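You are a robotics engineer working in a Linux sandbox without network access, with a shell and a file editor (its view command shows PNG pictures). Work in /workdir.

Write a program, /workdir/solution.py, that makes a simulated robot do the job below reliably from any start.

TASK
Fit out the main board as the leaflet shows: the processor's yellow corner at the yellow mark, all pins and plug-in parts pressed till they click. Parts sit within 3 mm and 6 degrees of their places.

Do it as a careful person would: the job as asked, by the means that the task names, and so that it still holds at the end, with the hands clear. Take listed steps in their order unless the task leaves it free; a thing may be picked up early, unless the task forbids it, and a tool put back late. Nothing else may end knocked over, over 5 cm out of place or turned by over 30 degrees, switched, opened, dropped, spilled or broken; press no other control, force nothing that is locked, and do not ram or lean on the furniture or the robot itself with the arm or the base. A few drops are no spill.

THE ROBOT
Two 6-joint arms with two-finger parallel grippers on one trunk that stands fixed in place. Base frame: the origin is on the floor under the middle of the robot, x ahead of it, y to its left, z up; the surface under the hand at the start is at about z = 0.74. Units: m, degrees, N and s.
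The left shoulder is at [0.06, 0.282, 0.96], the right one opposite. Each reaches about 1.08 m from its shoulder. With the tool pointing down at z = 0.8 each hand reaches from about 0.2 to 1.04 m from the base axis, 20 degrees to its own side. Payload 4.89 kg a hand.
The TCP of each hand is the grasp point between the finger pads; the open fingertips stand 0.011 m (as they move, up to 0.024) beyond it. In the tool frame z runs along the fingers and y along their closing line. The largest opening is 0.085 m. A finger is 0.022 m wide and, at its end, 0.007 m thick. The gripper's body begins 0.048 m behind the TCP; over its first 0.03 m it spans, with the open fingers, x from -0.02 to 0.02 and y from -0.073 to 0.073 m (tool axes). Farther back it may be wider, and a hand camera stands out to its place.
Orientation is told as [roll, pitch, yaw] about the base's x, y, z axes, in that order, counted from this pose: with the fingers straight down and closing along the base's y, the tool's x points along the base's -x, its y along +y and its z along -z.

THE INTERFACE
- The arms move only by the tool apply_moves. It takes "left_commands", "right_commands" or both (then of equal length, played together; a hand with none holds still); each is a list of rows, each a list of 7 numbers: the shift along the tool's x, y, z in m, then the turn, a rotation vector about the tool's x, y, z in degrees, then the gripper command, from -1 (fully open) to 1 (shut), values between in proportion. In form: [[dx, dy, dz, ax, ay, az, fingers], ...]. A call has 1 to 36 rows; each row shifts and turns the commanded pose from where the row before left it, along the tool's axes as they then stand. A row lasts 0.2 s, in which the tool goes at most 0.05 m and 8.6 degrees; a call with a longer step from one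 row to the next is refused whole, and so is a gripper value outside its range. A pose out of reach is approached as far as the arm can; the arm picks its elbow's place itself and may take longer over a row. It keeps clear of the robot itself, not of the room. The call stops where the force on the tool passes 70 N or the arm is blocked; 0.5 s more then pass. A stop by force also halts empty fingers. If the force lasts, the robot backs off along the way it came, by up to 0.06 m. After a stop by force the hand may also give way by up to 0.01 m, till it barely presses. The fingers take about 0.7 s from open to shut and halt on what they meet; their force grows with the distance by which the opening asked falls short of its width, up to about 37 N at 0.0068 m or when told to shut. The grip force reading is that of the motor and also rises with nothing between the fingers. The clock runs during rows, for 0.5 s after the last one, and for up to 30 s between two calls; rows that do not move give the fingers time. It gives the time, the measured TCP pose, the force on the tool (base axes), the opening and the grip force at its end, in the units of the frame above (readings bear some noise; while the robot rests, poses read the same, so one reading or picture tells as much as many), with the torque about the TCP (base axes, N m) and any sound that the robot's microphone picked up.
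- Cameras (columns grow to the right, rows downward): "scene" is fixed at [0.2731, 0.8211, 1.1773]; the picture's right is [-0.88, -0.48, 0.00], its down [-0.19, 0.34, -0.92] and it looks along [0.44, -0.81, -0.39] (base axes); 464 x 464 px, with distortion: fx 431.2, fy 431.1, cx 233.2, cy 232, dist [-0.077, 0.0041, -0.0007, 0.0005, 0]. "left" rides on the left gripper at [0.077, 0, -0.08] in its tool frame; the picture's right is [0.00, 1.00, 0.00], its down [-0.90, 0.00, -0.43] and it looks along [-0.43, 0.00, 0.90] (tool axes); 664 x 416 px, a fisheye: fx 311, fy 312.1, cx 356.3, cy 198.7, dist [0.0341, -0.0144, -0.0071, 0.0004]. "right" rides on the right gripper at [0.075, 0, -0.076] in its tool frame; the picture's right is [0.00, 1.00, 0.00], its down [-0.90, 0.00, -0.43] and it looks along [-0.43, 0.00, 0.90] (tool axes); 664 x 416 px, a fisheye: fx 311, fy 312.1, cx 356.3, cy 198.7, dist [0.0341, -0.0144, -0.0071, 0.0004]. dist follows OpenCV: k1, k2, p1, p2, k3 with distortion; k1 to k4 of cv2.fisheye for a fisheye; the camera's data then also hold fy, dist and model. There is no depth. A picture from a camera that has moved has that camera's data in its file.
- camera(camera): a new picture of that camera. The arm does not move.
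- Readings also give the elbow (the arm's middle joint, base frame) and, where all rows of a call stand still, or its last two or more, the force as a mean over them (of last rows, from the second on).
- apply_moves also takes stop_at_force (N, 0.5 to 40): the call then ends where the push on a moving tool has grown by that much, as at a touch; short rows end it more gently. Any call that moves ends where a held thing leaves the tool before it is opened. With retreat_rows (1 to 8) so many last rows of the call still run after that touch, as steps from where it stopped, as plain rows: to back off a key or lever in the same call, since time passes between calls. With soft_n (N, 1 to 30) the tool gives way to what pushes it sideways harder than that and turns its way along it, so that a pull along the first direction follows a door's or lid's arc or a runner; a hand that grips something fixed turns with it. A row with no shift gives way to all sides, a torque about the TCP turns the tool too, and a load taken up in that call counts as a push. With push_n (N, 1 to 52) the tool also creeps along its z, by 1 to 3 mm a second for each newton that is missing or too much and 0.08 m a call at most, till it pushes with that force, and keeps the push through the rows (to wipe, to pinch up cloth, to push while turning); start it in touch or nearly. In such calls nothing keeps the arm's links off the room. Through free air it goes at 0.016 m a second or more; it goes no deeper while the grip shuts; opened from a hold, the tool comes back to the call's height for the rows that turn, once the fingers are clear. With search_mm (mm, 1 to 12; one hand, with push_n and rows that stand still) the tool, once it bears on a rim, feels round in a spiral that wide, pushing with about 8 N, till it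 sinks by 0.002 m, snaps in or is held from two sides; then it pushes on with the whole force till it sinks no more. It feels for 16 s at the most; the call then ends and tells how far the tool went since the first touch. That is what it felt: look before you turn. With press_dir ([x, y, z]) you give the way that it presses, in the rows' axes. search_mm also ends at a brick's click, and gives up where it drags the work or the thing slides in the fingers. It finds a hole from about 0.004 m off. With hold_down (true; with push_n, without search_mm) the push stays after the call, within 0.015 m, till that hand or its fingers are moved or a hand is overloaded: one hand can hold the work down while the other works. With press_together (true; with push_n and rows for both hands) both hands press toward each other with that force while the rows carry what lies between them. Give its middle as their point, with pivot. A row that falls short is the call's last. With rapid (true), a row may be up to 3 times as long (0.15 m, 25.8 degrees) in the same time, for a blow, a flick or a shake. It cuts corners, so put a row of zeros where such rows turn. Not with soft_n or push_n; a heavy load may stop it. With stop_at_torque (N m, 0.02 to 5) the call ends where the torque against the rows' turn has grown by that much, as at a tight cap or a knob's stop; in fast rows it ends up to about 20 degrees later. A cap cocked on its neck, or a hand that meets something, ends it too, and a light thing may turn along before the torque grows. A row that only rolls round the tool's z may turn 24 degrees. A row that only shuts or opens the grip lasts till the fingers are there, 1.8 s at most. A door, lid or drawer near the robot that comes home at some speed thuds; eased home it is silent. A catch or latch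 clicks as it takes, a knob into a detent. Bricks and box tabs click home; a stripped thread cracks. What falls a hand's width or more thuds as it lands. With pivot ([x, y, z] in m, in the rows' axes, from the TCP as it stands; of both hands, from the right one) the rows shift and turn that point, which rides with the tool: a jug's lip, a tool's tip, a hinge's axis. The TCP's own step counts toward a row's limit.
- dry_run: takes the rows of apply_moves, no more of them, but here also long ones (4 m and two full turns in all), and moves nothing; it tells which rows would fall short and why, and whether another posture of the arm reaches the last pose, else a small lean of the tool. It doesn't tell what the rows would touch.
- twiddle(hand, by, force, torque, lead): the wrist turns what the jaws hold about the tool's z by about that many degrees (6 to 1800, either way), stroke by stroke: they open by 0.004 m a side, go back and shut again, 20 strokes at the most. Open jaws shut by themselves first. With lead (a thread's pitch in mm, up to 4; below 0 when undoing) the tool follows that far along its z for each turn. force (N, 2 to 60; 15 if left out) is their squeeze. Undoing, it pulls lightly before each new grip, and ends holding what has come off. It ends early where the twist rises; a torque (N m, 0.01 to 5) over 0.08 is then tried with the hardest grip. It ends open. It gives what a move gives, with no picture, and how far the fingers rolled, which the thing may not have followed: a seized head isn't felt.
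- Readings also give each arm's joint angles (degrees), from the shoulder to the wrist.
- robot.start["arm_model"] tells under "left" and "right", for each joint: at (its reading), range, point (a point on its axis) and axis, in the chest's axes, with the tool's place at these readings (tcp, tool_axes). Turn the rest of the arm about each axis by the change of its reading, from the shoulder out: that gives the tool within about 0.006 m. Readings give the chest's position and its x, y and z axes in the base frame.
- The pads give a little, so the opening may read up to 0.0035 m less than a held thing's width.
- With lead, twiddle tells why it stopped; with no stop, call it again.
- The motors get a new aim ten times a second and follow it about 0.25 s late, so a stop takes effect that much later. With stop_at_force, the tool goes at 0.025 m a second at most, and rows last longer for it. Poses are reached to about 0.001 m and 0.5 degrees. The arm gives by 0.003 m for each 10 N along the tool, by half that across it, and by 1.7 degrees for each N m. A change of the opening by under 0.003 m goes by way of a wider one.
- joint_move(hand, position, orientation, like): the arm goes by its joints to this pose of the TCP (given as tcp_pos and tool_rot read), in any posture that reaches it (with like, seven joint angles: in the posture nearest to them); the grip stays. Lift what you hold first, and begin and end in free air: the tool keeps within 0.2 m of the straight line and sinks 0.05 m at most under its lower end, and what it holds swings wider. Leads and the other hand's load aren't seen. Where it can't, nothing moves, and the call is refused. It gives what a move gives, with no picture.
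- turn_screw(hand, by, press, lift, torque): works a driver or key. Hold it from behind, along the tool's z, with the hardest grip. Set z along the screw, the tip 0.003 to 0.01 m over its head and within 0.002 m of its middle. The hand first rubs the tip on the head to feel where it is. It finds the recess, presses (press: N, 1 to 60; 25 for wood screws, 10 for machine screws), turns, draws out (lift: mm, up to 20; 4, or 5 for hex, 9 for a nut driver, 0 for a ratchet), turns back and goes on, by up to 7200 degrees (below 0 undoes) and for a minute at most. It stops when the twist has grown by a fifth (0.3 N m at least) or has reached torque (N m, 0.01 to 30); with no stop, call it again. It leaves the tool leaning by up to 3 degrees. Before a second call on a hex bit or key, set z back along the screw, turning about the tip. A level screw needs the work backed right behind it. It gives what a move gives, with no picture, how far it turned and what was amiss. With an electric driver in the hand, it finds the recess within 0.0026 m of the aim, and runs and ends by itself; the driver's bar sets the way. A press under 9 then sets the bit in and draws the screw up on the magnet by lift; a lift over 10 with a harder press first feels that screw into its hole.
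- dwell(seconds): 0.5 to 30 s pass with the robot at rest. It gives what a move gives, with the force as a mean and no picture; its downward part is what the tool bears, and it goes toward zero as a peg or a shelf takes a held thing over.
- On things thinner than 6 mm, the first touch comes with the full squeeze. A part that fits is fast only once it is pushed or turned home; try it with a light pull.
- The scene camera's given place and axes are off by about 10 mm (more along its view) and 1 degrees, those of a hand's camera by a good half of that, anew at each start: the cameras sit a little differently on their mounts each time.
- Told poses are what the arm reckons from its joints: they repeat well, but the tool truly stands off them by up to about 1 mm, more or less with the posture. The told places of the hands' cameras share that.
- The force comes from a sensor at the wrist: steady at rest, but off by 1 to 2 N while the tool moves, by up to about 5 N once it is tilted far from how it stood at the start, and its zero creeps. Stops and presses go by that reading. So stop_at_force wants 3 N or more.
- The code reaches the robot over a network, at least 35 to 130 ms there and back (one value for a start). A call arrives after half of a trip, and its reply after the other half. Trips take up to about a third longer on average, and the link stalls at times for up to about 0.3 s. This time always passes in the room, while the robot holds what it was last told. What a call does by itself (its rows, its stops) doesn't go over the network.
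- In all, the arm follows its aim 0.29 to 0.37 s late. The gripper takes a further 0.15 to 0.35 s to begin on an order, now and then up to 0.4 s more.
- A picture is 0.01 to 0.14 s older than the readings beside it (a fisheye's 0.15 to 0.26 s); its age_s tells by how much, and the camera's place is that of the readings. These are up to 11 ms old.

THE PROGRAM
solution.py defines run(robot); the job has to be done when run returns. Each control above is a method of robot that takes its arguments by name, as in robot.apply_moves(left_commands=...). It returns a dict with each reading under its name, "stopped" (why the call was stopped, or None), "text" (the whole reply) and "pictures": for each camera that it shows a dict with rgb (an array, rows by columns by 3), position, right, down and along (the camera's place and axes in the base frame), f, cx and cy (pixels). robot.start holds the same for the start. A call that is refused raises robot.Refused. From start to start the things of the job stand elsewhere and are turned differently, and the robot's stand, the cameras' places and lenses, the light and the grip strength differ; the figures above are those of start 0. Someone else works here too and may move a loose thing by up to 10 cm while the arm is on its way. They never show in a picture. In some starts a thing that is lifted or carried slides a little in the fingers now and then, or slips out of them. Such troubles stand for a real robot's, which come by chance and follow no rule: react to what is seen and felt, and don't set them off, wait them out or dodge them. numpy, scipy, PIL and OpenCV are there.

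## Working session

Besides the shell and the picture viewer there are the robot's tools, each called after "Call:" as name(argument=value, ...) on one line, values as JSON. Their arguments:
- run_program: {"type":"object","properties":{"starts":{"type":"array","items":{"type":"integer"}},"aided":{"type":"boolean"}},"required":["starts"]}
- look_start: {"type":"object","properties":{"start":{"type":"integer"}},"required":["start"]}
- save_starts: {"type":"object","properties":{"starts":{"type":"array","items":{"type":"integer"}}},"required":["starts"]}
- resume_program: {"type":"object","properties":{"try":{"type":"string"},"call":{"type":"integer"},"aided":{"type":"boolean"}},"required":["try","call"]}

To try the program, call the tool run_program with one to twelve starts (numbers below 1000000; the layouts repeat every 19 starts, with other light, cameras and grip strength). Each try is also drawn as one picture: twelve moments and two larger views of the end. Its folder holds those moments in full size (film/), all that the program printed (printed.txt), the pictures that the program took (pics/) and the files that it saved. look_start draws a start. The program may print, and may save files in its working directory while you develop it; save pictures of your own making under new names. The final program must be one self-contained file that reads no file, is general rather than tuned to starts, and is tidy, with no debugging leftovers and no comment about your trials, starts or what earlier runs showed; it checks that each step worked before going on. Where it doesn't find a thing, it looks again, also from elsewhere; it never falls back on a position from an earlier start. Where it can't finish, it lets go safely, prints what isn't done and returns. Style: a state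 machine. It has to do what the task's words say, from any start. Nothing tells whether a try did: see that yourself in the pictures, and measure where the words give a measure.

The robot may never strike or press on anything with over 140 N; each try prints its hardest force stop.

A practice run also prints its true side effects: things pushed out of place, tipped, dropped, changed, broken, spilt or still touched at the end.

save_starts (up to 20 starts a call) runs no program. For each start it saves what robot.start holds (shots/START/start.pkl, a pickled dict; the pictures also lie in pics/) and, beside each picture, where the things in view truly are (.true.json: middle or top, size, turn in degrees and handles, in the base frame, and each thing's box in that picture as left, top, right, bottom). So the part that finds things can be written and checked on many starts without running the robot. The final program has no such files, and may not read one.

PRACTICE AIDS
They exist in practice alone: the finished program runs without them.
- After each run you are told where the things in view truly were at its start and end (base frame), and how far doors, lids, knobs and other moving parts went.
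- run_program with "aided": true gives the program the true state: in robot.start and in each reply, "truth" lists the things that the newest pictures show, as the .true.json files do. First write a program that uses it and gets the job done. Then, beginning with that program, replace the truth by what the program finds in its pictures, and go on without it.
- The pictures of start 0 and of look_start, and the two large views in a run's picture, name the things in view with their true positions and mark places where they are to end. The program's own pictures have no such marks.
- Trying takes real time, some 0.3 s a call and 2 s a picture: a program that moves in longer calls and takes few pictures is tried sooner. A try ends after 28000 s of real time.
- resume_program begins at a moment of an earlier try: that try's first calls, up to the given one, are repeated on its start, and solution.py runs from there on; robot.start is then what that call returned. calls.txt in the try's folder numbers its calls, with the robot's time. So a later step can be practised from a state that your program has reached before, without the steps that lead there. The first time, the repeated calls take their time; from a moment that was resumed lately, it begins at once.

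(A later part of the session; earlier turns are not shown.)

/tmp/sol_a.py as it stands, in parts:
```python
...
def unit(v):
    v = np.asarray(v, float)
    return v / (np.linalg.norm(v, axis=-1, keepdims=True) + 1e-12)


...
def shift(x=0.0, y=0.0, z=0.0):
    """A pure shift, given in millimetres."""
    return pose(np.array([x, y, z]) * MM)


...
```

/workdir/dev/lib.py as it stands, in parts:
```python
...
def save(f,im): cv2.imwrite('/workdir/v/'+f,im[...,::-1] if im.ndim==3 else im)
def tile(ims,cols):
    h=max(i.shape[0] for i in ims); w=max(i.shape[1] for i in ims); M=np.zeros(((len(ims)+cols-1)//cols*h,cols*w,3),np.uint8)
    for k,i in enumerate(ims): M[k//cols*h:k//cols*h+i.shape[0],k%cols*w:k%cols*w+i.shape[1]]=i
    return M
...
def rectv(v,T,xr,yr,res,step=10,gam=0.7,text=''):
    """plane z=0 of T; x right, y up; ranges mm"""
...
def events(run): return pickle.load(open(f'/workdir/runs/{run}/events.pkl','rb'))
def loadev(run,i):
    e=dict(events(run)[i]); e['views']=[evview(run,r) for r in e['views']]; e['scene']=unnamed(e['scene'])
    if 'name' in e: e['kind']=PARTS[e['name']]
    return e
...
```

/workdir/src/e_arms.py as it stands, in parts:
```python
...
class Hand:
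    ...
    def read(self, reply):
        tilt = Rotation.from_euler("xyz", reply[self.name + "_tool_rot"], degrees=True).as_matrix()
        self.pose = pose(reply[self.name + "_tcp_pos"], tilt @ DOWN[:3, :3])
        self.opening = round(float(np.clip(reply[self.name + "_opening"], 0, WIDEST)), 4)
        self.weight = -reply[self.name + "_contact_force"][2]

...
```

```bash
cd /workdir; cat src/b_things.py
```

```text
# ---------------------------------------------------------------- what the things look like

PALETTE = {
    "black": (39, 37, 35), "dark": (15, 15, 15), "white": (168, 165, 152), "silver": (135, 130, 124),
    "grey": (84, 84, 84), "frame": (48, 49, 48), "green": (41, 75, 50), "blue": (51, 68, 113),
    "gold": (130, 95, 30), "yellow": (155, 128, 36), "red": (135, 45, 42), "orange": (135, 75, 32),
    "teal": (47, 98, 94), "purple": (86, 57, 109), "pad": (108, 108, 106), "rubber": (33, 33, 32),
    "slate": (62, 61, 58), "brass": (70, 48, 18), "pink": (150, 80, 100), "lime": (75, 110, 45), "sky": (55, 95, 130), "any": (110, 110, 110),
    "table": (170, 168, 150), "blue mat": (63, 82, 105), "green mat": (60, 81, 66), "grey mat": (118, 123, 116),
}
# How much brighter and how much darker a surface may look, as natural logarithms.
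SHADING = {"silver": (0.3, 0.6), "gold": (0.35, 0.6), "slate": (0.4, 0.3), "brass": (0.4, 0.35), "black": (0.35, 0.5), "white": (0.2, 0.35), "grey": (0.15, 0.4),
           "table": (0.12, 0.35), "blue mat": (0.15, 0.4), "green mat": (0.12, 0.4), "grey mat": (0.15, 0.4)}
COLOURS = np.array(list(PALETTE.values()), float)
COLOUR_INDEX = {name: index for index, name in enumerate(PALETTE)}
ANY, TABLE = COLOUR_INDEX["any"], COLOUR_INDEX["table"]
PAINT = 0.05


def finger_reach(opening):
    """How far the fingertips stand beyond the TCP."""
    return (np.sqrt(57.5 ** 2 - (opening / MM / 2 - 5.7) ** 2) - 33.0) * MM


@functools.lru_cache(maxsize=64)
def hand_shape(opening):
    """The gripper with its camera and wrist, in the tool frame."""
    half, tip = opening / MM / 2, finger_reach(opening) / MM
    root, knuckle = np.array([13.2, -77.5]), np.array([half + 7.5, tip - 44.5])
    swing = np.radians(heading(knuckle - root) - 49.94 - 6.7)
    crank = np.array([30.6, -83.5])
    crank_end, heel = crank + 31.7 * np.array([np.cos(swing), np.sin(swing)]), knuckle + (18, -6.5)

    def pad(near, far, colour):
        outline = [(-11, tip - 37.4), (11, tip - 37.4), (11, tip - 3.9), (9.9, tip - 1.2), (7.2, tip - 0.1),
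                   (-7.2, tip - 0.1), (-9.9, tip - 1.2), (-11, tip - 3.9)]
        return Solid(outline, (half + near, half + far), colour, "y")

    finger = [pad(-0.1, 1.2, "rubber"), pad(1.2, 6.3, "pad"),
              block(15, (half + 6.3, half + 13.8), (tip - 45, tip - 6.3), "black", False),
              link(root, knuckle, 6.5, (-17.7, 17.7), "black", "x"),
              link(root, root + (knuckle - root) * 0.58, 6.8, (-19.7, 19.7), "black", "x"),
              link(crank_end, heel, 6.5, (-13.7, 13.7), "black", "x"),
              link(knuckle, heel, 6.5, (-7.5, 7.5), "black", "x"),
              link(crank, crank_end, 8.5, (-7, 7), "black", "x")]
    palm = [(-19, -48), (19, -48), (43, -80), (38, -102), (-38, -102), (-43, -80)]
    body = [Solid(palm, (-14.7, 14.7), "black", "x", sharp=False),
            rod((0, 0), 80, (-290, -101), "black", sharp=False),
            block((-57, -29), 42, (-122, -82), "black", False)]
    camera = [block(28, 28, (-27, -1), "black", False).moved(shift(77, 0, -81) @ turn(Y, -25.5)),
              link((35, -128), (85, -100), 7, (-7, 7), "black", "y")]
    return Shape(finger + placed(finger, yaw=180) + body + camera)


def socket(name, colour=None):
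    length, width, top, own_colour, hole = SOCKETS[name]
    return [block(length, width, (0, top), colour or own_colour), block(*hole, (top, top + PAINT), "dark", False)]


def fence(length, width, top, colour, wall=1.4):
    half = [block(length, (width / 2 - wall, width / 2), (0, top), colour),
            block((length / 2 - wall, length / 2), width - 2 * wall, (0, top), colour)]
    return half + placed(half, yaw=180)


SOCKETS = {
    "buzzer": (15.2, 9.1, 8.2, "white", (10, 4.5)), "switch": (18.2, 10.5, 8.2, "red", (13, 6)),
    "coin cell": (24.8, 8, 10.3, "black", (20, 3)), "boot stick": (13.8, 7.5, 7.6, "silver", (9, 3)),
    "disk module": (19.3, 7.5, 7.1, "orange", (14, 2.5)), "security module": (21.2, 7.5, 7.1, "teal", (15, 2.5)),
    "memory card": (138.4, 6.6, 6, "blue", (133, 2)), "sound card": (6.7, 85.2, 9.3, "white", (2, 81)),
    "network card": (6.3, 26, 8.8, "black", (2, 21)),
}

# The leaflet's steps in their order: the part and where its foot ends up on the board.
STEPS = [
    ("processor", (35, 20, 5)), ("cooler", (35, 20, 9.7)),
    ("push pin", (-2.5, -17.5, 0.7)), ("push pin", (72.5, 57.5, 0.7)),
    ("push pin", (72.5, -17.5, 0.7)), ("push pin", (-2.5, 57.5, 0.7)),
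    ("narrow heat sink", (100, 22, 1.7)), ("square heat sink", (-57, -17, 1.7)),
    ("switch", (-61, -52, 0.8)), ("buzzer", (-27, 58, 1.0)), ("coin cell", (-99, -20, 0.6)),
    ("disk module", (-97, -79, 0.7)), ("boot stick", (-99, -47, 0.7)), ("security module", (-59, -79, 0.7)),
    ("memory card", (35, -50, 0.9)), ("memory card", (35, -74, 0.9)),
    ("sound card", (-102, 38, 0.7)), ("network card", (-64, 66, 0.7)),
]


def board_shape():
    """The bare board; z counts from the top of its sheet."""
    solids = [block(244, 206, (-19.6, -13), "frame", False), block((-112, 110), 184, (-13, -1.6), "frame", False),
              block((-115.5, 113.5), 191, (-1.6, 0), "green")]
    solids += [rod((x, y), 5.3, (0, 2), "silver") for x in (-111, 109) for y in (-91, 91)]
    capacitors = [(11 + 9.5 * i, 68) for i in range(6)] + [(81, 2 + 9 * i) for i in range(5)] \
        + [(-26, 10 + 10 * i) for i in range(3)]
    for centre in capacitors:
        solids += [rod(centre, 6, (0, 7.2), "black", sharp=False), rod(centre, 5.4, (7.2, 7.2 + PAINT), "silver")]
    for x, top, colour in (((-31, -15), 16, "silver"), ((-7, 24), 13, "blue"), ((33, 49), 16, "silver"),
                           ((57, 75), 18, "silver"), ((83, 97), 14, "purple")):
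        solids += [block(x, (79, 97), (0, top), colour)]
    solids += placed([block(52, 9, (0, 8), "white")], 37, -89.7)
    solids += placed([block(44.5, 44.5, (0, 5), "white"), block(32, 32, (5, 5 + PAINT), "gold")], 35, 20)
    corner = [block((12, 22.2), (19.8, 22.2), (5, 8), "white"), block((19.8, 22.2), (12, 19.8), (5, 8), "white"),
              rod((37.5, 37.5), 12.2, (0, 9.5), "black"), rod((37.5, 37.5), 4.8, (9.5, 9.5 + PAINT), "dark"),
              block((59.6, 62.4), 6, (0, 15), "black").moved(turn(Z, 45))]
    for yaw in (0, 90, 180, 270):
        solids += placed(corner, 35, 20, yaw=yaw)
    solids += placed(fence(18.8, 55, 4.6, "black") + [block(16, 52, (0, 1.5), "black", False)], 100, 22)
    solids += placed(fence(33, 33, 4.6, "black") + [block(30, 30, (0, 1.5), "black", False)], -57, -17)
    for name, (x, y, _) in STEPS:
        if name in SOCKETS:
            solids += placed(socket(name), x, y)
    return Shape(solids, 3.0)


def tray_shape(holders, extras):
    """A tray with its holders; z counts from the top of its plate."""
    solids = [s for name, (x, y, _), yaw in holders if name in SOCKETS for s in placed(socket(name, "grey"), x, y, yaw=yaw)]
    return Shape([block(150, 240, (-4, 0), "grey")] + solids + extras, 3.0)


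def room_shape():
    """The bench with its mats and the other people's work; the origin is the middle of the blue mat."""
    solids = [block((-470, 450), 2400, (-30, 0), "table", False), block(334, 640, (0, 0.2), "blue mat"),
              block(334, (335, 900), (0, 0.2), "green mat"), block(334, (-1000, -335), (0, 0.2), "grey mat"),
              block((-116, 16), (515, 625), (0, 25), "any", False), block((-146, 124), (-452, -368), (0, 14), "any", False),
              block((-132, 116), (-452, -384), (14, 40), "any", False),
              block((-100, 135), (-900, -485), (0, 75), "any", False)]
    key_caps = [(x, y) for x in (-122, -72, -22) for y in (372, 422, 472)] + [(43, 382), (43, 402), (34, 468), (52, 470)]
    solids += [rod(centre, 27, (0, 13), "any", sharp=False) for centre in key_caps]
    solids += [Solid([(170, 0), (330, 0), (330, 275)], span, "any", "y", sharp=False) for span in ((340, 700), (-800, -400))]
    return Shape(solids, 12.0)


def leaflet_shape():
    """The leaflet on its stand; the origin is the middle of its foot."""
    sheet = [block((0, 3), 420, (0, 297), "white"), block((-PAINT, 0), 390, (18, 285), "any", False)]
    return Shape([s.moved(turn(Y, 30)) for s in sheet], 8.0)


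# Where the parts are kept on each tray: the part, the place of its foot and its turn.
HOLDERS = [
    [("switch", (-50, -97, 1.5), 0), ("buzzer", (0, -97, 1.5), 0), ("coin cell", (50, -97, 1.5), 0),
     ("disk module", (-50, -52, 1.5), 0), ("security module", (0, -52, 1.5), 0), ("boot stick", (50, -52, 1.5), 0),
     ("network card", (9, 49, 1.5), -90), ("sound card", (-7, 100, 1.5), -90)],
    [("memory card", (-0.5, -94.5, 1.5), 0), ("memory card", (-0.5, -59.5, 1.5), 0), ("processor", (-52.3, 67.5, 13), 90)]
    + [("push pin", (x, -17.5, 1), 0) for x in (-57, -19, 19, 57)],
]
TRAYS = [
    tray_shape(HOLDERS[0], placed(fence(55, 18.8, 4.6, "grey"), -30, -5) + placed(fence(33, 33, 4.6, "grey"), 40, -5)),
    tray_shape(HOLDERS[1], placed([block(22, 22, (0, 13), "grey", False)], -52.3, 67.5)
               + [s for x in (-57, -19, 19, 57) for s in (rod((x, -17.5), 13.5, (0, 12), "grey"),
                                                          rod((x, -17.5), 4.8, (12, 12 + PAINT), "dark"))]),
]
BOARD, ROOM, LEAFLET = board_shape(), room_shape(), leaflet_shape()
PLACES = {BOARD: STEPS, **dict(zip(TRAYS, HOLDERS))}
MATS = Shape(ROOM.solids[1:4], 8.0)
BOARD_Z = TABLE_Z + 19.6 * MM


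def bevelled(length, width, span, bevel, colour):
    """A box with its edges taken off, as two crossed prisms."""
    def octagon(x, y):
        half = np.array([(x, bevel - y), (x, y - bevel), (x - bevel, y), (bevel - x, y)])
        return np.vstack([half, -half])

    return [Solid(octagon(length / 2, width / 2), (span[0] + bevel, span[1] - bevel), colour),
            Solid(octagon(width / 2, np.ptp(span) / 2) + (0, np.mean(span)), (bevel - length / 2, length / 2 - bevel), colour, "x")]


def finned(length, width, top, counts, colour, shade):
    """A block of square fins: they stand in each other's shade, and only their tops are bright."""
    xs, ys = [np.linspace(1.2 - size / 2, size / 2 - 1.2, n) for size, n in zip((length, width), counts)]
    cap = block(2.4, 2.4, (top, top + PAINT), colour)
    return [block(length, width, (0, top), shade)] + [cap.moved(shift(x, y)) for x in xs for y in ys]


def heat_sink_shape(length, width, top, counts):
    """Seen from the side, the fins stand on their base like the teeth of a comb."""
    xs, ys = [np.linspace(1.2 - size / 2, size / 2 - 1.2, n) for size, n in zip((length, width), counts)]
    rows = [(2.2, width + 2 * PAINT, shift(x=x)) for x in xs] + [(length + 2 * PAINT, 2.2, shift(y=y)) for y in ys]
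    teeth = [block(x, y, z, "gold", sharp).moved(place) for x, y, place in rows
             for z, sharp in (((5, top - 6), False), ((top - 6, top - 0.2), True))]
    base = block(length + 2 * PAINT, width + 2 * PAINT, (-PAINT, 5.5), "gold")
    return Shape(finned(length, width, top, counts, "gold", "brass") + teeth + [base])


def processor_shape():
    sheet = [(-18.75, -14), (-14, -18.75), (18.75, -18.75), (18.75, 18.75), (-18.75, 18.75)]
    return Shape([Solid(sheet, (0, 1.5), "green"), block(30.6, 30.6, (1.5, 4.7), "silver"),
                  Solid([(-15.3, -15.3), (-7, -15.3), (-15.3, -7)], (4.7, 4.7 + PAINT), "yellow")])


def cooler_shape():
    leg = [block((30, 49), 8, (0, 4), "silver"), rod((53.03, 0), 12, (0, 4), "silver"),
           rod((53.03, 0), 5.5, (4, 4 + PAINT), "dark")]
    return Shape(finned(50, 50, 34, (10, 10), "silver", "slate") + [s for k in range(4) for s in placed(leg, yaw=45 + 90 * k)])


def pin_shape():
    return Shape([rod((0, 0), 2.6, (0, 1.8), "white", sharp=False), rod((0, 0), 4.2, (1.8, 12.8), "white"),
                  rod((0, 0), 8.8, (12.8, 26.6), "white"), rod((0, 0), 12.6, (26.6, 42), "black")], 1.5)


def module_shape(colour, width, height, tab, notch, label):
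    return Shape([*bevelled(width, 6.4, (7, height), 0.6, colour), block((-tab / 2, notch - 1), 2.4, (0, 7), colour),
                  block((notch + 1, tab / 2), 2.4, (0, 7), colour),
                  block(width - 4, (-3.2 - PAINT, -3.2), label, "white")], 1.5)


def memory_shape():
    solids = [block(133, 1.3, (5.3, 31), "green"), block((-66.5, -13), 1.3, (0, 5.3), "green"),
              block((-11, 66.5), 1.3, (0, 5.3), "green")]
    solids += [block(x, 1.3 + 2 * PAINT, (0.9, 4.3), "gold") for x in ((-66, -15), (-10, 66))]
    solids += [block(11.3, 3.5, (12.6, 26.2), "black").moved(shift(15.8 * (k - 3.5))) for k in range(8)]
    return Shape(solids + [block((-58.1, -17.7), (-1.75 - PAINT, -1.75), (13.2, 25.5), "white")], 3.0)


def card_shape(colour, first, last, tab, notch, shoulder, jacks):
    solids = [block(1.6, (first, last), (shoulder, 56), colour), block(1.6, (-tab / 2, notch - 1), (0, shoulder), colour),
              block(1.6, (notch + 1, tab / 2), (0, shoulder), colour),
              block((-2, 16), (last + 0.1, last + 0.9), (11.5, 64), "silver")]
    solids += [block(1.6 + 2 * PAINT, y, (0.7, 3.8), "gold") for y in ((1 - tab / 2, notch - 2), (notch + 2, tab / 2 - 1))]
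    chips = [((11.7, 25.5), (29.7, 43.5)), ((31.4, 36.9), (34, 43)), ((31, 39.4), (21.3, 26.3))]
    solids += [block((0.8, 2.3), np.add(y, first), z, "black") for y, z in chips]
    solids += [rod((first + 8.2 + 8 * k, 17.3), 4.4, (0.8, 6.4), "silver", "x") for k in range(3)]
    return Shape(solids + [block((0.8, top), (last - depth, last), z, shade) for top, depth, z, shade in jacks], 3.0)


class Kind:
    """A sort of thing.

    turns: how many turns about its z axis look and fit the same.
    rests: the axes that often, then those that seldom point up when it lies about; capitals are negative axes,
        and v and w the diagonals between x and y.
    entry: how many mm its foot sinks into its place on the board.
    push: the force in N that surely makes it click, or 0 where it is only laid down.
    slips: the small moves after which it still looks much the same.
    flips: the turns after which it looks much the same but does not fit.
    pivot: the middle of its one striking piece, if the rest may point any way unnoticed.
    closings: the lines along which the fingers may squeeze it.
    inside: how many mm above its seat its foot is past all rims, if that is not just under the entry.
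    button: the width in mm of a button on top, which is not to be pressed.
    shiny: whether it mirrors its surroundings, so that it is often hard to see.
    """

    def __init__(self, name, shape, turns=1, rests="z", entry=0.0, push=20.0, slips=(), flips=(), pivot=None,
                 closings=(X, Y, Z), inside=None, button=0.0, shiny=False):
        self.name, self.shape, self.entry, self.push, self.button = name, shape, entry * MM, push, button * MM
        self.slips, self.flips, self.pivot, self.closings = slips, flips, pivot, closings
        self.flat, self.shiny = rests == "z", shiny
        self.inside = (inside or entry - 1.8) * MM
        self.card, self.disc = name.endswith("card"), name.endswith("cell")
        self.allowance = max(self.entry - 4 * MM, 0) if push else 5.5 * MM
        self.twins = turn(Z, np.arange(turns) * 360 / turns)
        ups = {"x": turn(Y, -90), "X": turn(Y, 90), "y": turn(X, 90), "Y": turn(X, -90), "z": np.eye(4), "Z": turn(X, 180),
               "v": turn(X, 90) @ turn(Z, 45), "w": turn(X, 90) @ turn(Z, -45)}
        self.rests = [np.array([ups[letter] for letter in group]) for group in rests.split()]

    def skin(self):
        """The surface that can come into view: points, normals and colours."""
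        points, normals, colours = [column[:4000] for column in self.shape.skin]
        if self.flat:
            rays = points + normals * MM - 10 * Z
            bare = self.shape.cast(10 * Z, unit(rays))[0] > np.linalg.norm(rays, axis=1)
            points, normals, colours = points[bare], normals[bare], colours[bare]
        return points.astype(np.float32), normals.astype(np.float32), colours

    def bulk(self):
        """The shape without its small details."""
        return Shape([s for s, radius in zip(self.shape.solids, self.shape.radii) if radius > 2 * MM], self.shape.step / MM)

    def righted(self, T):
        """T itself; but a disc may have rolled unnoticed, so its lowest point is taken for its foot."""
        middle, axis = self.shape.middle, T[:3, 1]
        return frame(apply(T, middle), Z - axis[2] * axis + 1e-3 * T[:3, 2], axis) @ pose(-middle) if self.disc else T

    def odd(self, poses):
        """Whether each pose is one that the thing seldom rests in."""
        ups = (self.rests[0][:, None] @ self.twins)[..., 2, :3].reshape(-1, 3)
        return (poses[..., 2, :3] @ ups.T).max(-1) < 0.85

    def turn_between(self, A, poses):
        """By how many degrees each pose is turned from A or from the nearest of its twins."""
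        traces = np.einsum("tij,...ij->...t", (A @ self.twins)[:, :3, :3], poses[..., :3, :3]).max(-1)
        return np.degrees(np.arccos(np.clip((traces - 1) / 2, -1, 1)))


def fin_slips(pitch, height):
    """The shifts and tilts that bring the tops of the fins onto their neighbours."""
    ways = (X, -X, Y, -Y)
    return [turn(way, np.degrees(pitch / height)) for way in ways] + [shift(*way * pitch) for way in ways]


HALF_TURN = [turn(Z, 180)]
SOUND_JACKS = [(13, 16, (15 + 12.3 * k, 26 + 12.3 * k), shade) for k, shade in enumerate(("pink", "lime", "sky"))]
PARTS = {kind.name: kind for kind in [
    Kind("sound card", card_shape("red", -41, 57, 80, 24, 9, SOUND_JACKS), 1, "zxX yZ", 8.6),
    Kind("network card", card_shape("blue", -45, 29, 20, 4.5, 9, [(13, 16, (16, 34.3), "silver")]), 1, "zxX YZ", 8.1),
    Kind("memory card", memory_shape(), 1, "z yY", 5.1, flips=HALF_TURN),
    Kind("processor", processor_shape(), 1, "z Z", 3, 0, flips=turn(Z, [90, 180, 270]), closings=(X, Y), inside=6.5),
    Kind("boot stick", Shape([block(9, 2.6, (0, 7), "silver"), *bevelled(16, 8, (7, 40), 1.6, "yellow")], 1.5),
         2, "zy xZ", 6.9),
    Kind("disk module", module_shape("purple", 24, 40, 14, 3, (25.5, 35)), 1, "zyY xX", 6.4, flips=HALF_TURN),
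    Kind("security module", module_shape("teal", 20, 28, 16, -3, (14.5, 24)), 1, "zyY xX", 6.4, flips=HALF_TURN),
    Kind("narrow heat sink", heat_sink_shape(14, 50, 22, (3, 10)), 2, "zx Z", 2.9, slips=fin_slips(5.5, 22),
         flips=[shift(z=22) @ turn(Y, 180)]),
    Kind("square heat sink", heat_sink_shape(28, 28, 20, (6, 6)), 4, "z xZ", 2.9, slips=fin_slips(5.1, 20),
         flips=[shift(z=20) @ turn(Y, 180)], closings=(X, Z)),
    Kind("switch", Shape([block(12.9, 5.2, (0, 8), "black"), *bevelled(19.6, 13.8, (8, 21.6), 0.6, "red"),
                          rod((0, 0), 9, (21.6, 23.5), "silver")], 1.5), 2, "zxy Z", 7.4, closings=(X, Y), button=9),
    Kind("cooler", cooler_shape(), 4, "z Zx", 5.3, 0, fin_slips(5.3, 34), closings=(X,)),
    Kind("push pin", pin_shape(), 12, "zx Z", 13, 30, pivot=34.3 * Z, closings=(X, Z), inside=6.2),
    Kind("coin cell", Shape([rod((0, 10), 20, (-1.6, 1.6), "silver", "y")], 1.5), 2, "zy", 9.7, shiny=True),
    Kind("buzzer", Shape([block(10, 4, (0, 8), "black"), rod((0, 0), 13.6, (8, 21.3), "black"),
                          rod((0, 0), 3, (21.3, 21.3 + PAINT), "silver")], 1.5), 2, "zxyvw Z", 7.2,
         slips=turn(Z, [20, -20, 45, 90, -45]), closings=turn(Z, np.arange(0, 180, 30))[:, :3, 0]),
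]}


def stocked(carrier, load):
    """The board or a tray as it looks with a list of (shape, pose) on it."""
    return Kind("carrier", Shape(carrier.solids + [s.moved(T) for shape, T in load for s in shape.solids], 3.0), flips=HALF_TURN)


# The parts that tell the two trays apart at first sight.
TRAY_MARKS = [[(PARTS[name].shape, shift(*place) @ turn(Z, yaw)) for name, place, yaw in holders]
              for holders in (HOLDERS[0][2:6], HOLDERS[1][:3])]
```

```bash
cd /workdir; ls v | head -80; ls runs/023_start65 runs/023_start65/film
```

```text
a.png
d0.png
d1.png
d10.png
d11.png
d12.png
d13.png
d14.png
d15.png
d16.png
d17.png
d18.png
d2.png
d3.png
d4.png
d5.png
d6.png
d7.png
d8.png
d9.png
ev.png
l0.png
l1.png
l10.png
l11.png
l12.png
l13.png
l14.png
l15.png
l16.png
l17.png
l18.png
l2.png
l3.png
l4.png
l5.png
l6.png
l7.png
l8.png
l9.png
m.png
m2.png
m3.png
m4.png
mont.py
o.png
o0.png
pp.png
s0_left.png
s0_right.png
s0_scene.png
t.png
runs/023_start65:
calls.txt
events.pkl
film
film.png
log.txt
pics
printed.txt
solution.py

runs/023_start65/film:
00_0s.png
01_38s.png
02_82s.png
03_142s.png
04_212s.png
05_303s.png
06_438s.png
07_615s.png
08_849s.png
09_999s.png
10_1172s.png
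11_1349s.png
```

View /workdir/runs/023_start65/film.png

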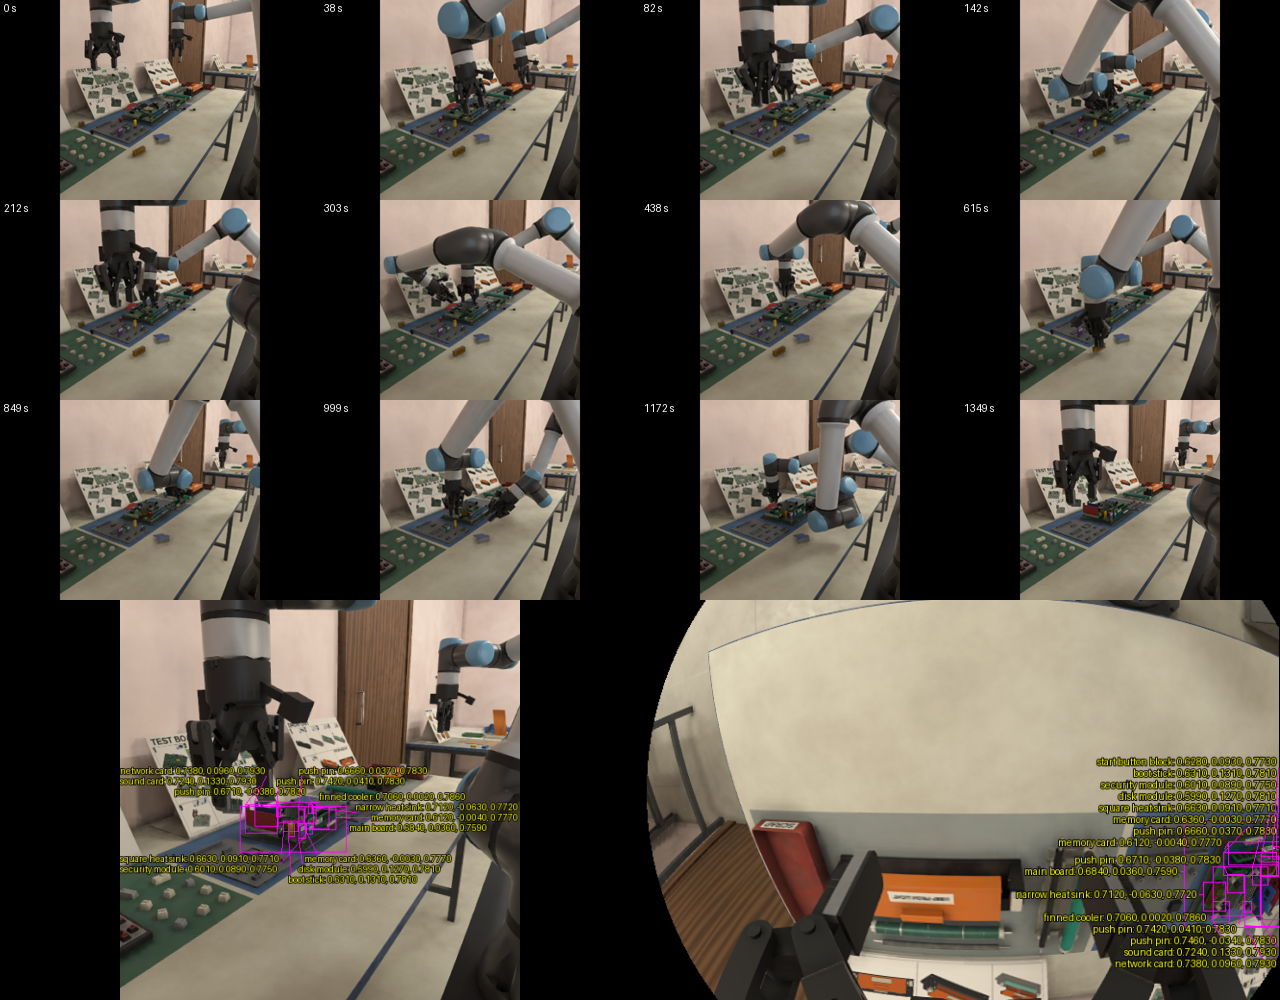

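```bash
cd /workdir; ls runs | head -8; ls runs/001*/ runs/001*/pics | head -40; ls pics | head
```

```text
002_start1
003_start0
004_start0
005_start6
005_start9
006_start6
007_start0
007_start1ls: cannot access 'runs/001*/': No such file or directory
ls: cannot access 'runs/001*/pics': No such file or directory
```

```bash
cd /workdir; ls runs/002_start1/pics | head -40; ls runs/003_start0/pics | wc -l; ls exp; python3 - <<'E'
from PIL import Image
import glob
fs=sorted(glob.glob('/workdir/runs/002_start1/pics/*.png'))
W=Image.new('RGB',(332*4,208*((len(fs)+3)//4)))
for i,f in enumerate(fs): W.paste(Image.open(f).resize((332,208)),(332*(i%4),208*(i//4)))
W.save('/workdir/v/t.png'); print(W.size)
E
```

```text
000_left.json
000_left.png
000_right.json
000_right.png
000_scene.json
000_scene.png
32
drop.py
lifttest.py
log.py
noise.py
nudgetest.py
phys.py
phys2.py
show.py
subset.py
survey.py
(1328, 208)
```

```bash
cd /workdir; ls runs/002_start1 runs/003_start0 runs/003_start0/pics | head -70 | tr '\n' ' '; ls -la v/*.png | sort -k8 | head -50 | awk '{print $5,$8,$9}' | tr '\n' ';'
```

```text
runs/002_start1: pics  runs/003_start0: calls.txt film film.png pics printed.txt solution.py  runs/003_start0/pics: 000_left.json 000_left.png 000_right.json 000_right.png 000_scene.json 000_scene.png 003_right.json 003_right.png 006_right.json 006_right.png 008_right.json 008_right.png 010_right.json 010_right.png 012_right.json 012_right.png 014_right.json 014_right.png 017_right.json 017_right.png 019_right.json 019_right.png 021_right.json 021_right.png 024_right.json 024_right.png 026_right.json 026_right.png 028_right.json 028_right.png 030_right.json 030_right.png 354145 00:27 v/t.png;1655138 09:28 v/s0_left.png;1617734 09:28 v/s0_right.png;1465767 09:28 v/s0_scene.png;4474560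 09:35 v/m3.png;4405452 09:35 v/m4.png;4972806 10:28 v/o0.png;2973337 11:59 v/m2.png;1980108 12:47 v/m.png;347803 13:02 v/l0.png;379546 13:02 v/l1.png;345487 13:02 v/l10.png;398391 13:02 v/l11.png;381545 13:02 v/l12.png;381725 13:02 v/l2.png;347369 13:03 v/l13.png;342559 13:03 v/l14.png;375911 13:03 v/l15.png;351674 13:03 v/l16.png;413067 13:03 v/l17.png;363221 13:03 v/l18.png;363789 13:03 v/l3.png;387992 13:03 v/l4.png;370930 13:03 v/l5.png;371460 13:03 v/l6.png;371182 13:03 v/l7.png;362720 13:03 v/l8.png;362774 13:03 v/l9.png;2562352 13:03 v/o.png;300047 13:56 v/d0.png;339965 13:56 v/d1.png;286446 13:56 v/d10.png;347815 13:56 v/d11.png;324338 13:57 v/d12.png;303097 13:57 v/d13.png;324416 13:57 v/d2.png;320380 13:57 v/d3.png;304087 13:58 v/d14.png;333826 13:58 v/d15.png;318972 13:58 v/d4.png;304417 13:58 v/d5.png;301399 13:59 v/d16.png;348952 13:59 v/d17.png;323008 13:59 v/d6.png;321326 13:59 v/d7.png;307937 14:00 v/d18.png;320707 14:00 v/d8.png;320700 14:00 v/d9.png;1262163 18:20 v/a.png;1015715 22:16 v/ev.png;
```

```bash
cd /workdir; python3 - <<'E'
from PIL import Image
import glob
fs=sorted(glob.glob('/workdir/runs/003_start0/pics/0*_right.png'))[1:]
W=Image.new('RGB',(332*4,208*((len(fs)+3)//4)))
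for i,f in enumerate(fs): W.paste(Image.open(f).resize((332,208)),(332*(i%4),208*(i//4)))
W.save('/workdir/v/t.png'); print(W.size,[f[-13:-10] for f in fs])
E
```

```text
(1328, 832) ['003', '006', '008', '010', '012', '014', '017', '019', '021', '024', '026', '028', '030']
```

View /workdir/v/t.png

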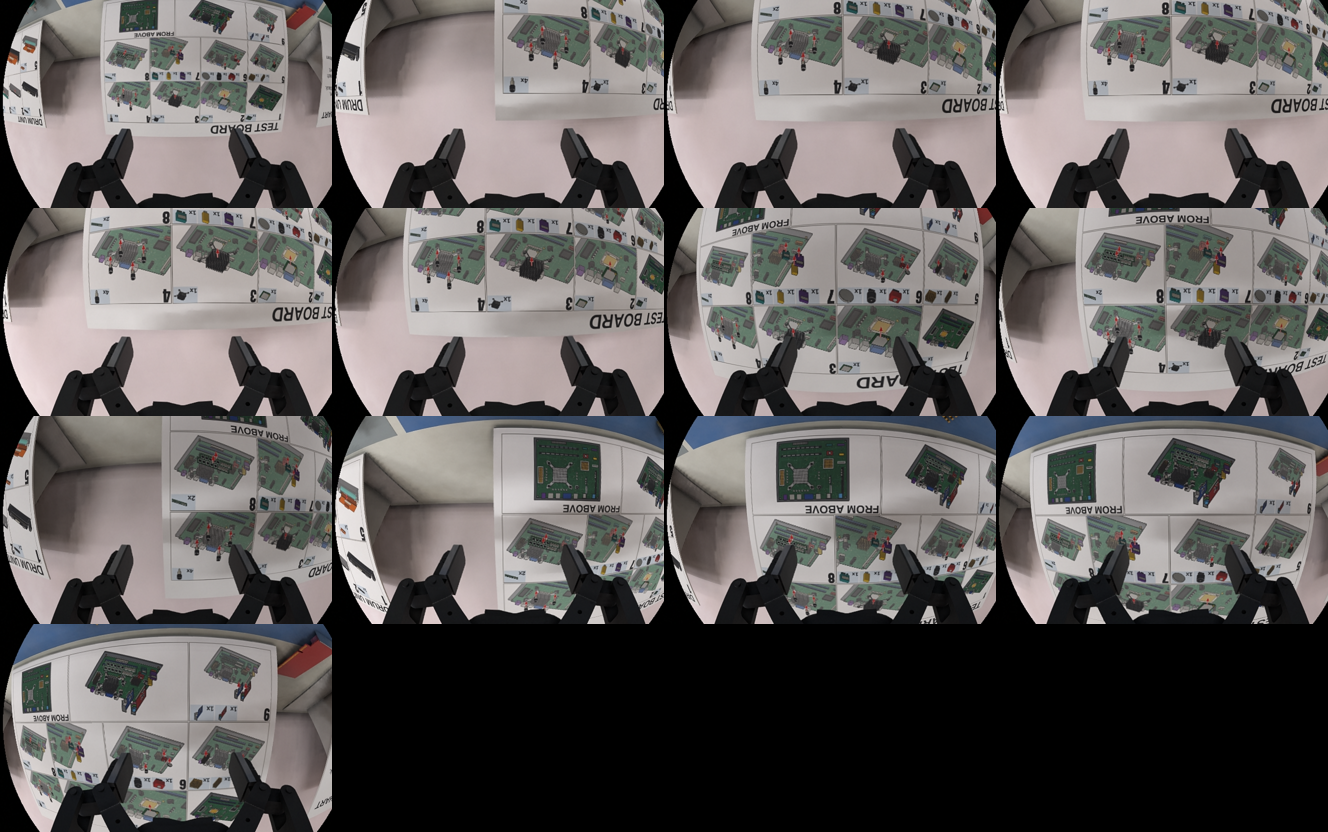

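```bash
cd /workdir; cat dev/ev.py; cat dev/lib.py | head -60
```

```text
# python3 dev/ev.py RUN:ev[,ev] ... [half=mm] [size=px] [cols=n] [x]
exec(open('/workdir/dev/lib.py').read())
o=dict(a.split('=') for a in sys.argv[1:] if '=' in a); ims=[]
for a in sys.argv[1:]:
    if ':' in a:
        run,l=a.split(':')
        for i in l.split(','): ims+=evpics(run,int(i),float(o.get('half',0))*MM,int(o.get('size',380)),'x' in sys.argv)
save('ev.png',tile(ims,int(o.get('cols',4))))
import glob,os,pickle,sys,json,time
os.environ.setdefault('OPENBLAS_NUM_THREADS','1')
for _f in sorted(glob.glob('/workdir/src/[a-y]_*.py')): exec(compile(open(_f).read(),_f,'exec'))
np.set_printoptions(precision=2,suppress=True,linewidth=170)
def told_place(p): return frame(p['position'],p['along'],p['down'])
def toolpose(st,h): return pose(st[h+'_tcp_pos'],Rotation.from_euler('xyz',st[h+'_tool_rot'],degrees=True).as_matrix()@DOWN[:3,:3])
def mklens(start,h):
    if isinstance(start,int): start=pickle.load(open(f'/workdir/shots/{start}/start.pkl','rb'))
    return Lens(start['pictures'][h],toolpose(start,h))
def save(f,im): cv2.imwrite('/workdir/v/'+f,im[...,::-1] if im.ndim==3 else im)
def tile(ims,cols):
    h=max(i.shape[0] for i in ims); w=max(i.shape[1] for i in ims); M=np.zeros(((len(ims)+cols-1)//cols*h,cols*w,3),np.uint8)
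    for k,i in enumerate(ims): M[k//cols*h:k//cols*h+i.shape[0],k%cols*w:k%cols*w+i.shape[1]]=i
    return M
def draw(view,items,centre=None,half=None,size=480,gam=0.7,around=(),box=None,text=''):
    if box is None:
        c=view.pixels(np.array(centre)); r=half/np.linalg.norm(centre-view.eye)*view.lens.focus[0]; box=(c[0]-r,c[1]-r,c[0]+r,c[1]+r)
    s=size/(box[2]-box[0]); H=int((box[3]-box[1])*s)
    im=cv2.warpAffine(view.rgb,np.array([[s,0,-s*box[0]],[0,s,-s*box[1]]]),(size,H),flags=cv2.INTER_CUBIC)
    im=(255*(im/255.)**gam).astype(np.uint8)
    for shape,T in items:
        ar=[a for a in list(around)+view.hands if a[0] is not shape]
        e=Edges(view,shape,T,ar,2); m=e.pull(T,0.9)[3]
        for p,a,w,k in zip(e.pixels,e.across,e.weight,m):
            t=np.array([a[1],-a[0]])*min(0.8,4/s); q=[tuple(np.round(((p+d)-box[:2])*s*16).astype(int)) for d in (-t,t)]
            cv2.line(im,q[0],q[1],(0,255,0) if k>0.4 else (255,0,255),1,cv2.LINE_AA,4)
    cv2.putText(im,text,(3,14),0,0.5,(255,255,0),1)
    return im
def show6(T): return np.r_[T[:3,3]*1e3,np.degrees(rotation_vector(T))]
def logviews(run,start):
    L=pickle.load(open(f'/workdir/runs/{run}/log.pkl','rb')); lens={h:mklens(start,h) for h in('left','right')}; V=[]
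    for r in L:
        (h,p),=r['pictures'].items(); v=View(p['rgb'],lens[h],r['st'].get('read',told_place(p)@inverse(lens[h].told)),r['st'][h+'_opening']); v.hand=h; v.st=r['st']; V.append(v)
    return V,lens
def baviews(run,start):
    sys.path.insert(0,'/workdir/dev'); import base
    fs,cc,_=pickle.load(open(f'/workdir/runs/{run}/ba.pkl','rb')); lens={h:mklens(start,h) for h in('left','right')}; V=[]
    for f,c in zip(fs,cc):
        if '000_' in f: continue
        h='left' if 'left' in f else 'right'; p=json.load(open('/workdir/'+f[:-4]+'.json')); p['rgb']=c.rgb
        v=View(p['rgb'],lens[h],pose(c.p,c.R)@inverse(lens[h].mount),0.0853); v.hand=h; v.name=f[-13:]; V.append(v)
    return V,lens
def facefit(shape,obs,reach=3,only=None,prior=1.5,quiet=False):
    """obs: list of (view,T,around). prints face positions of each solid."""
    data={}
    for v,T,around in obs:
        e=Edges(v,shape,T,[a for a in list(around)+v.hands if a[0] is not shape],reach)
        pts,slope,_,_=e.pull(T,1); slope=slope@T[:3,:3]
        done=np.zeros(len(pts),bool)
        for k,s in list(enumerate(shape.solids))[::-1]:
            if not s.sharp: continue
            q=apply(inverse(s.place),e.points); g=slope@s.place[:3,:3]; tol=2e-5
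            inz=(q[:,2]>s.span[0]-tol)&(q[:,2]<s.span[1]+tol)
            cols=[(np.abs(q[:,2]-z)<tol)*g[:,2] for z in s.span]
            if s.radius:
                d=q[:,:2]-s.outline.mean(0); on=inz&(np.abs(np.linalg.norm(d,axis=1)-s.radius)<tol)
                cols+=[g[:,0],g[:,1],np.sum(unit(d)*g[:,:2],1)/2]
            else:
                st,run,out=s.sides(); D=q[:,:2]@out[:,:2].T-np.sum(out[:,:2]*st,1); on=inz&(np.abs(D.max(1))<tol)
                cols+=[(np.abs(D[:,j])<tol)*(g@out[j]) for j in range(len(out))]
```

```bash
cd /workdir; sed -n 60,120p dev/lib.py | cut -c1-260
```

```text
                cols+=[(np.abs(D[:,j])<tol)*(g@out[j]) for j in range(len(out))]
            on&=~done; done|=on
            if on.any(): data.setdefault(k,[]).append((np.array(cols).T[on]*MM,e.steps[on],e.trust[on],e.weight[on]))
    res={}
    for k in sorted(data):
        if only is not None and k not in only: continue
        s=shape.solids[k]; J,S,Tr,W=[np.concatenate(c) for c in zip(*data[k])]; x=np.zeros(J.shape[1])
        for sp in list(np.geomspace(reach/2,0.5,8))+[0.5]*3:
            miss=S-(J@x)[:,None]; m=Tr*np.exp(-.5*(miss/sp)**2); r=(miss*m**2).sum(1)/((m**2).sum(1)+1e-12); w=W*m.max(1)/(m.max(1)+.3)/sp**2*0.1
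            A=J.T@(J*w[:,None])+np.eye(len(x))/prior**2; x+=np.linalg.solve(A,J.T@(w*r)-x/prior**2)
        sd=np.sqrt(np.diag(np.linalg.inv(A))); f=lambda a,d:('%.2f'%a if d<0.12 else '%.1f?'%a if d<0.5 else '(%.1f)'%a)
        o=s.place[:3,3]*1e3; ax=s.place[:3,:3]; nm=lambda n:'xyz'[np.abs(n).argmax()]
        def val(n,off): # n: world dir, off: along n
            sg=np.sign(n[np.abs(n).argmax()]); return sg*(off+n@o)
        txt=nm(ax[:,2])+'[%s %s]'%tuple(f(val(ax[:,2],s.span[i]*1e3+x[i]),sd[i]) for i in (0,1))
        if s.radius:
            c=s.outline.mean(0)*1e3; txt+=' c %s %s d %s'%(f(val(ax[:,0],c[0]+x[2]),sd[2]),f(val(ax[:,1],c[1]+x[3]),sd[3]),f(2e3*s.radius+x[4],sd[4]))
        else:
            st,run,out=s.sides(); vs=[]
            for j in range(len(out)):
                n=ax@out[j]; vs.append((nm(n) if np.abs(n).max()>.999 else '/',val(n,out[j,:2]@st[j]*1e3+x[2+j]) if np.abs(n).max()>.999 else x[2+j],sd[2+j]))
            for a in 'xyz/':
                u=sorted((b,c) for n,b,c in vs if n==a)
                if u: txt+=' %s[%s]'%(a,' '.join(f(*t) for t in u))+('c%.2f w%.2f'%((u[0][0]+u[1][0])/2,u[1][0]-u[0][0]) if len(u)==2 and a!='/' else '')
        if not quiet: print(k,s.colour,txt,'m%.2f'%np.average(m.max(1),weights=W))
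        res[k]=x
    return res
sys.path.insert(0,'/workdir/dev')
def srun(s): return ('007' if s<10 else '008')+f'_start{s}'
def struth(s):
    L=pickle.load(open(f'/workdir/runs/{srun(s)}/log.pkl','rb')); T={}
    for l in L:
        for t in l['truth']: T[(t['name'],tuple(t['centre']))]=t
    return [T[k] for k in sorted(T)]
def boardpose(tr):
    t=[t for t in tr if t['name']=='main board'][0]; return pose((*t['centre'][:2],BOARD_Z),turn(Z,t['yaw'])[:3,:3])
def mounterr(l): return show6(inverse(l.told)@l.mount)
MATXY=[(x/100,y/100) for x,y in zip([76,66,71,66,61,71,66,61,71,66,76,66,86,61,66,61,66,76,66],[4,4,14,14,9,9,4,9,4,4,4,4,4,4,4,4,4,14,4])]
def survey(s):
    V,lens=logviews(srun(s),s); M=pickle.load(open('/workdir/dev/mounts.pkl','rb'))
    for h in lens: lens[h].mount=M[s,h][0]
    return V,lens,M[s,'right'][1]
def orthov(V,c,w,h,res,z=0.748,pw=30,step=0.05):
    u,v=np.meshgrid((np.arange(int(w/res))+.5)*res-w/2,h/2-(np.arange(int(h/res))+.5)*res)
    P=np.dstack([c[0]+v,c[1]-u,0*u+z]); acc=np.zeros(P.shape); W=np.zeros(P.shape[:2])
    for vw in V:
        px=vw.pixels(P); m=vw.lens.shows(px)&~((px[...,1]>245)&(np.abs(px[...,0]-vw.lens.centre[0])>75))&(px[...,1]<370)
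        d=unit(vw.eye-P)[...,2]; wt=m*d**pw; acc+=cv2.remap(vw.rgb,px.astype(np.float32),None,cv2.INTER_CUBIC)*wt[...,None]; W+=wt
    im=(255*(acc/(W[...,None]+1e-40)/255.)**0.75).astype(np.uint8)
    if step:
        ov=im.copy(); H,Wd=im.shape[:2]
        for k in range(-40,60):
            x=int(round(Wd/2-(k*step-c[1])/res-.5)); y=int(round(H/2-(k*step-c[0])/res-.5))
            if 0<=x<Wd: cv2.line(ov,(x,0),(x,H),(255,255,0),1); cv2.putText(im,'%d'%round(k*step*1e3),(x+2,12),0,0.4,(255,0,0),1)
            if 0<=y<H: cv2.line(ov,(0,y),(Wd,y),(255,255,0),1); cv2.putText(im,'%d'%round(k*step*1e3),(2,y-2),0,0.4,(255,0,0),1)
        im=cv2.addWeighted(im,0.85,ov,0.15,0)
    return im
def shown(s,run='009'):
    V,lens=logviews(f'{run}_start{s}',s); M=pickle.load(open('/workdir/dev/mounts.pkl','rb'))
    for h in lens: lens[h].mount=M[s,h][0]
    for v in V:
```

```bash
cd /workdir; sed -n 120,160p dev/lib.py | cut -c1-300
```

```text
    for v in V:
        v.tag=v.st['tag']; v.others=[(hand_shape(round(v.st['other'][1],4)),v.st['other'][0])]
    return V
def rectv(v,T,xr,yr,res,step=10,gam=0.7,text=''):
    """plane z=0 of T; x right, y up; ranges mm"""
    xs=np.arange(xr[0],xr[1],res)+res/2; ys=np.arange(yr[1],yr[0],-res)-res/2
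    u,w=np.meshgrid(xs,ys); P=apply(T,np.dstack([u,w,0*u])*MM)
    vs=v if isinstance(v,list) else [v]
    im=np.mean([cv2.remap(q.rgb,q.pixels(P).astype(np.float32),None,cv2.INTER_CUBIC) for q in vs],0)
    im=(255*(im/255.)**gam).astype(np.uint8); ov=im.copy(); H,W=im.shape[:2]
    if step:
      for k in range(-60,60):
        x=int(round((k*step-xr[0])/res-.5)); y=int(round((yr[1]-k*step)/res-.5))
        if 0<=x<W: cv2.line(ov,(x,0),(x,H),(255,255,0),1); cv2.putText(im,'%d'%(k*step),(x+2,12),0,0.4,(0,255,255),1)
        if 0<=y<H: cv2.line(ov,(0,y),(W,y),(255,255,0),1); cv2.putText(im,'%d'%(k*step),(2,y-2),0,0.4,(0,255,255),1)
    im=cv2.addWeighted(im,0.85,ov,0.15,0); cv2.putText(im,text,(3,H-5),0,0.5,(255,255,0),1)
    return im
def handfix(v):
    """the other hand's true pose in this view, by its fingers"""
    sh,H=v.others[0]; o=v.others; v.others=[]
    f=Fit(sh,H,[v],(2,2,2,.5,.5,.5),reaches=(5,3,2),centre=H[:3,3]); v.others=[(sh,f.pose)]; return f
def tri(vs,pts,off,half,size):
    """pts: {index:(u,v) within crop}; gives point in the holder's tool frame, mm"""
    A=np.zeros((3,3)); b=np.zeros(3); R=[]
    for i,(u,w) in pts.items():
        v=vs[i]; H=v.others[0][1]; C=apply(H,(0,0,off)); c=v.pixels(C); r=half/np.linalg.norm(C-v.eye)*v.lens.focus[0]
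        d=v.rays(c-r+np.array([u%size,w%size])*2*r/size)@H[:3,:3]; e=apply(inverse(H),v.eye); P=np.eye(3)-np.outer(d,d); A+=P; b+=P@e; R.append((P,e))
    p=np.linalg.solve(A,b); return p*1e3, max(np.linalg.norm(P@(p-e)) for P,e in R)*1e3
def showviews(s,name):
    vs=[v for v in shown(s) if v.tag==name+' show']
    for v in vs: handfix(v)
    return vs
SHAPES={n:k.shape for n,k in PARTS.items()}
def truescene(s,V,B):
    tr=struth(s); g=lambda n:[t for t in tr if t['name']==n]
    M=pose((MATXY[s][0]-.003,MATXY[s][1],TABLE_Z))
    a=g('security module')[0]; m=g('memory card')[0]; p=g('processor')[0]
    T1=pose((*a['centre'][:2],0.744))@turn(Z,a['yaw'])@shift(0,52); T2=pose((*p['centre'][:2],0.744))@turn(Z,m['yaw'])@shift(52.3,-67.5)
    sc=[(ROOM,M),(LEAFLET,M@shift(178)),(BOARD,B),(TRAYS[0],T1),(TRAYS[1],T2)]
    for T,H in ((T1,HOLDERS[0][2:6]),(T2,HOLDERS[1][:3])):
        sc+=[(SHAPES[n],T@shift(*p)@turn(Z,y)) for n,p,y in H]
```

```bash
cd /workdir; grep -n -A14 "def evpics\|def evviews\|def events" dev/lib.py | cut -c1-260
```

```text
180:def events(run): return pickle.load(open(f'/workdir/runs/{run}/events.pkl','rb'))
181-def loadev(run,i):
182-    e=dict(events(run)[i]); e['views']=[evview(run,r) for r in e['views']]; e['scene']=unnamed(e['scene'])
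183-    if 'name' in e: e['kind']=PARTS[e['name']]
184-    return e
185:def evpics(run,i,half=None,size=400,extra=False,T=None):
186-    e=loadev(run,i); sh=e['kind'].shape; T=e['pose'] if T is None else T; c=apply(T,sh.middle)
187-    return [draw(v,[(sh,T)]+(e['scene'][1:5] if extra else []),c,half or sh.radius*1.2+0.005,size,around=e['scene'],text=f'{run[4:]} ev{i} {e["tag"]} #{v.call}{v.hand[0]}') for v in e['views']]
188-def evhands(e,start=0):
189-    """Hand objects in the state of an event's first view"""
190-    st=pickle.load(open(f'/workdir/shots/{start}/start.pkl','rb')); H={h:Hand(h,st) for h in('left','right')}; v=e['views'][0]
191-    a=H[v.hand]; b=H['left' if v.hand=='right' else 'right']; a.pose,a.opening,a.lens=v.tool,v.opening,v.lens; a.asked=a.opening
192-    b.pose=v.others[0][1]; b.opening=b.asked=round(2*(v.others[0][0].solids[0].span[0]+0.1*MM),4)
193-    for w in e['views']:
194-        if w.hand==b.name: b.lens=w.lens
195-    if e['tag']=='load': a.load=Thing(e['kind'].shape,e['pose'],e['kind']); a.load.put(e['pose'],a); a.asked=0
196-    return a,b
```

```bash
cd /workdir; cat > dev/cpu.py <<'E'
exec(open('/workdir/dev/lib.py').read())
ims=[]
for run in sys.argv[1:]:
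    E=events(run); idx=[i for i,e in enumerate(E) if e['tag']=='fitted' and e['name']=='processor' and e['score']>0.3]
    e=loadev(run,idx[-1]); v=max(e['views'],key=lambda v:unit(v.eye-e['pose'][:3,3])[2])
    ims.append(rectv(v,e['before']@shift(z=2),(-42,42),(-42,42),0.36,0,text=run[4:]))
save('t.png',tile(ims,5))
E
python3 dev/cpu.py $(cd runs; ls -d 018_start* 023_start*)
```

```text
(no output)
```

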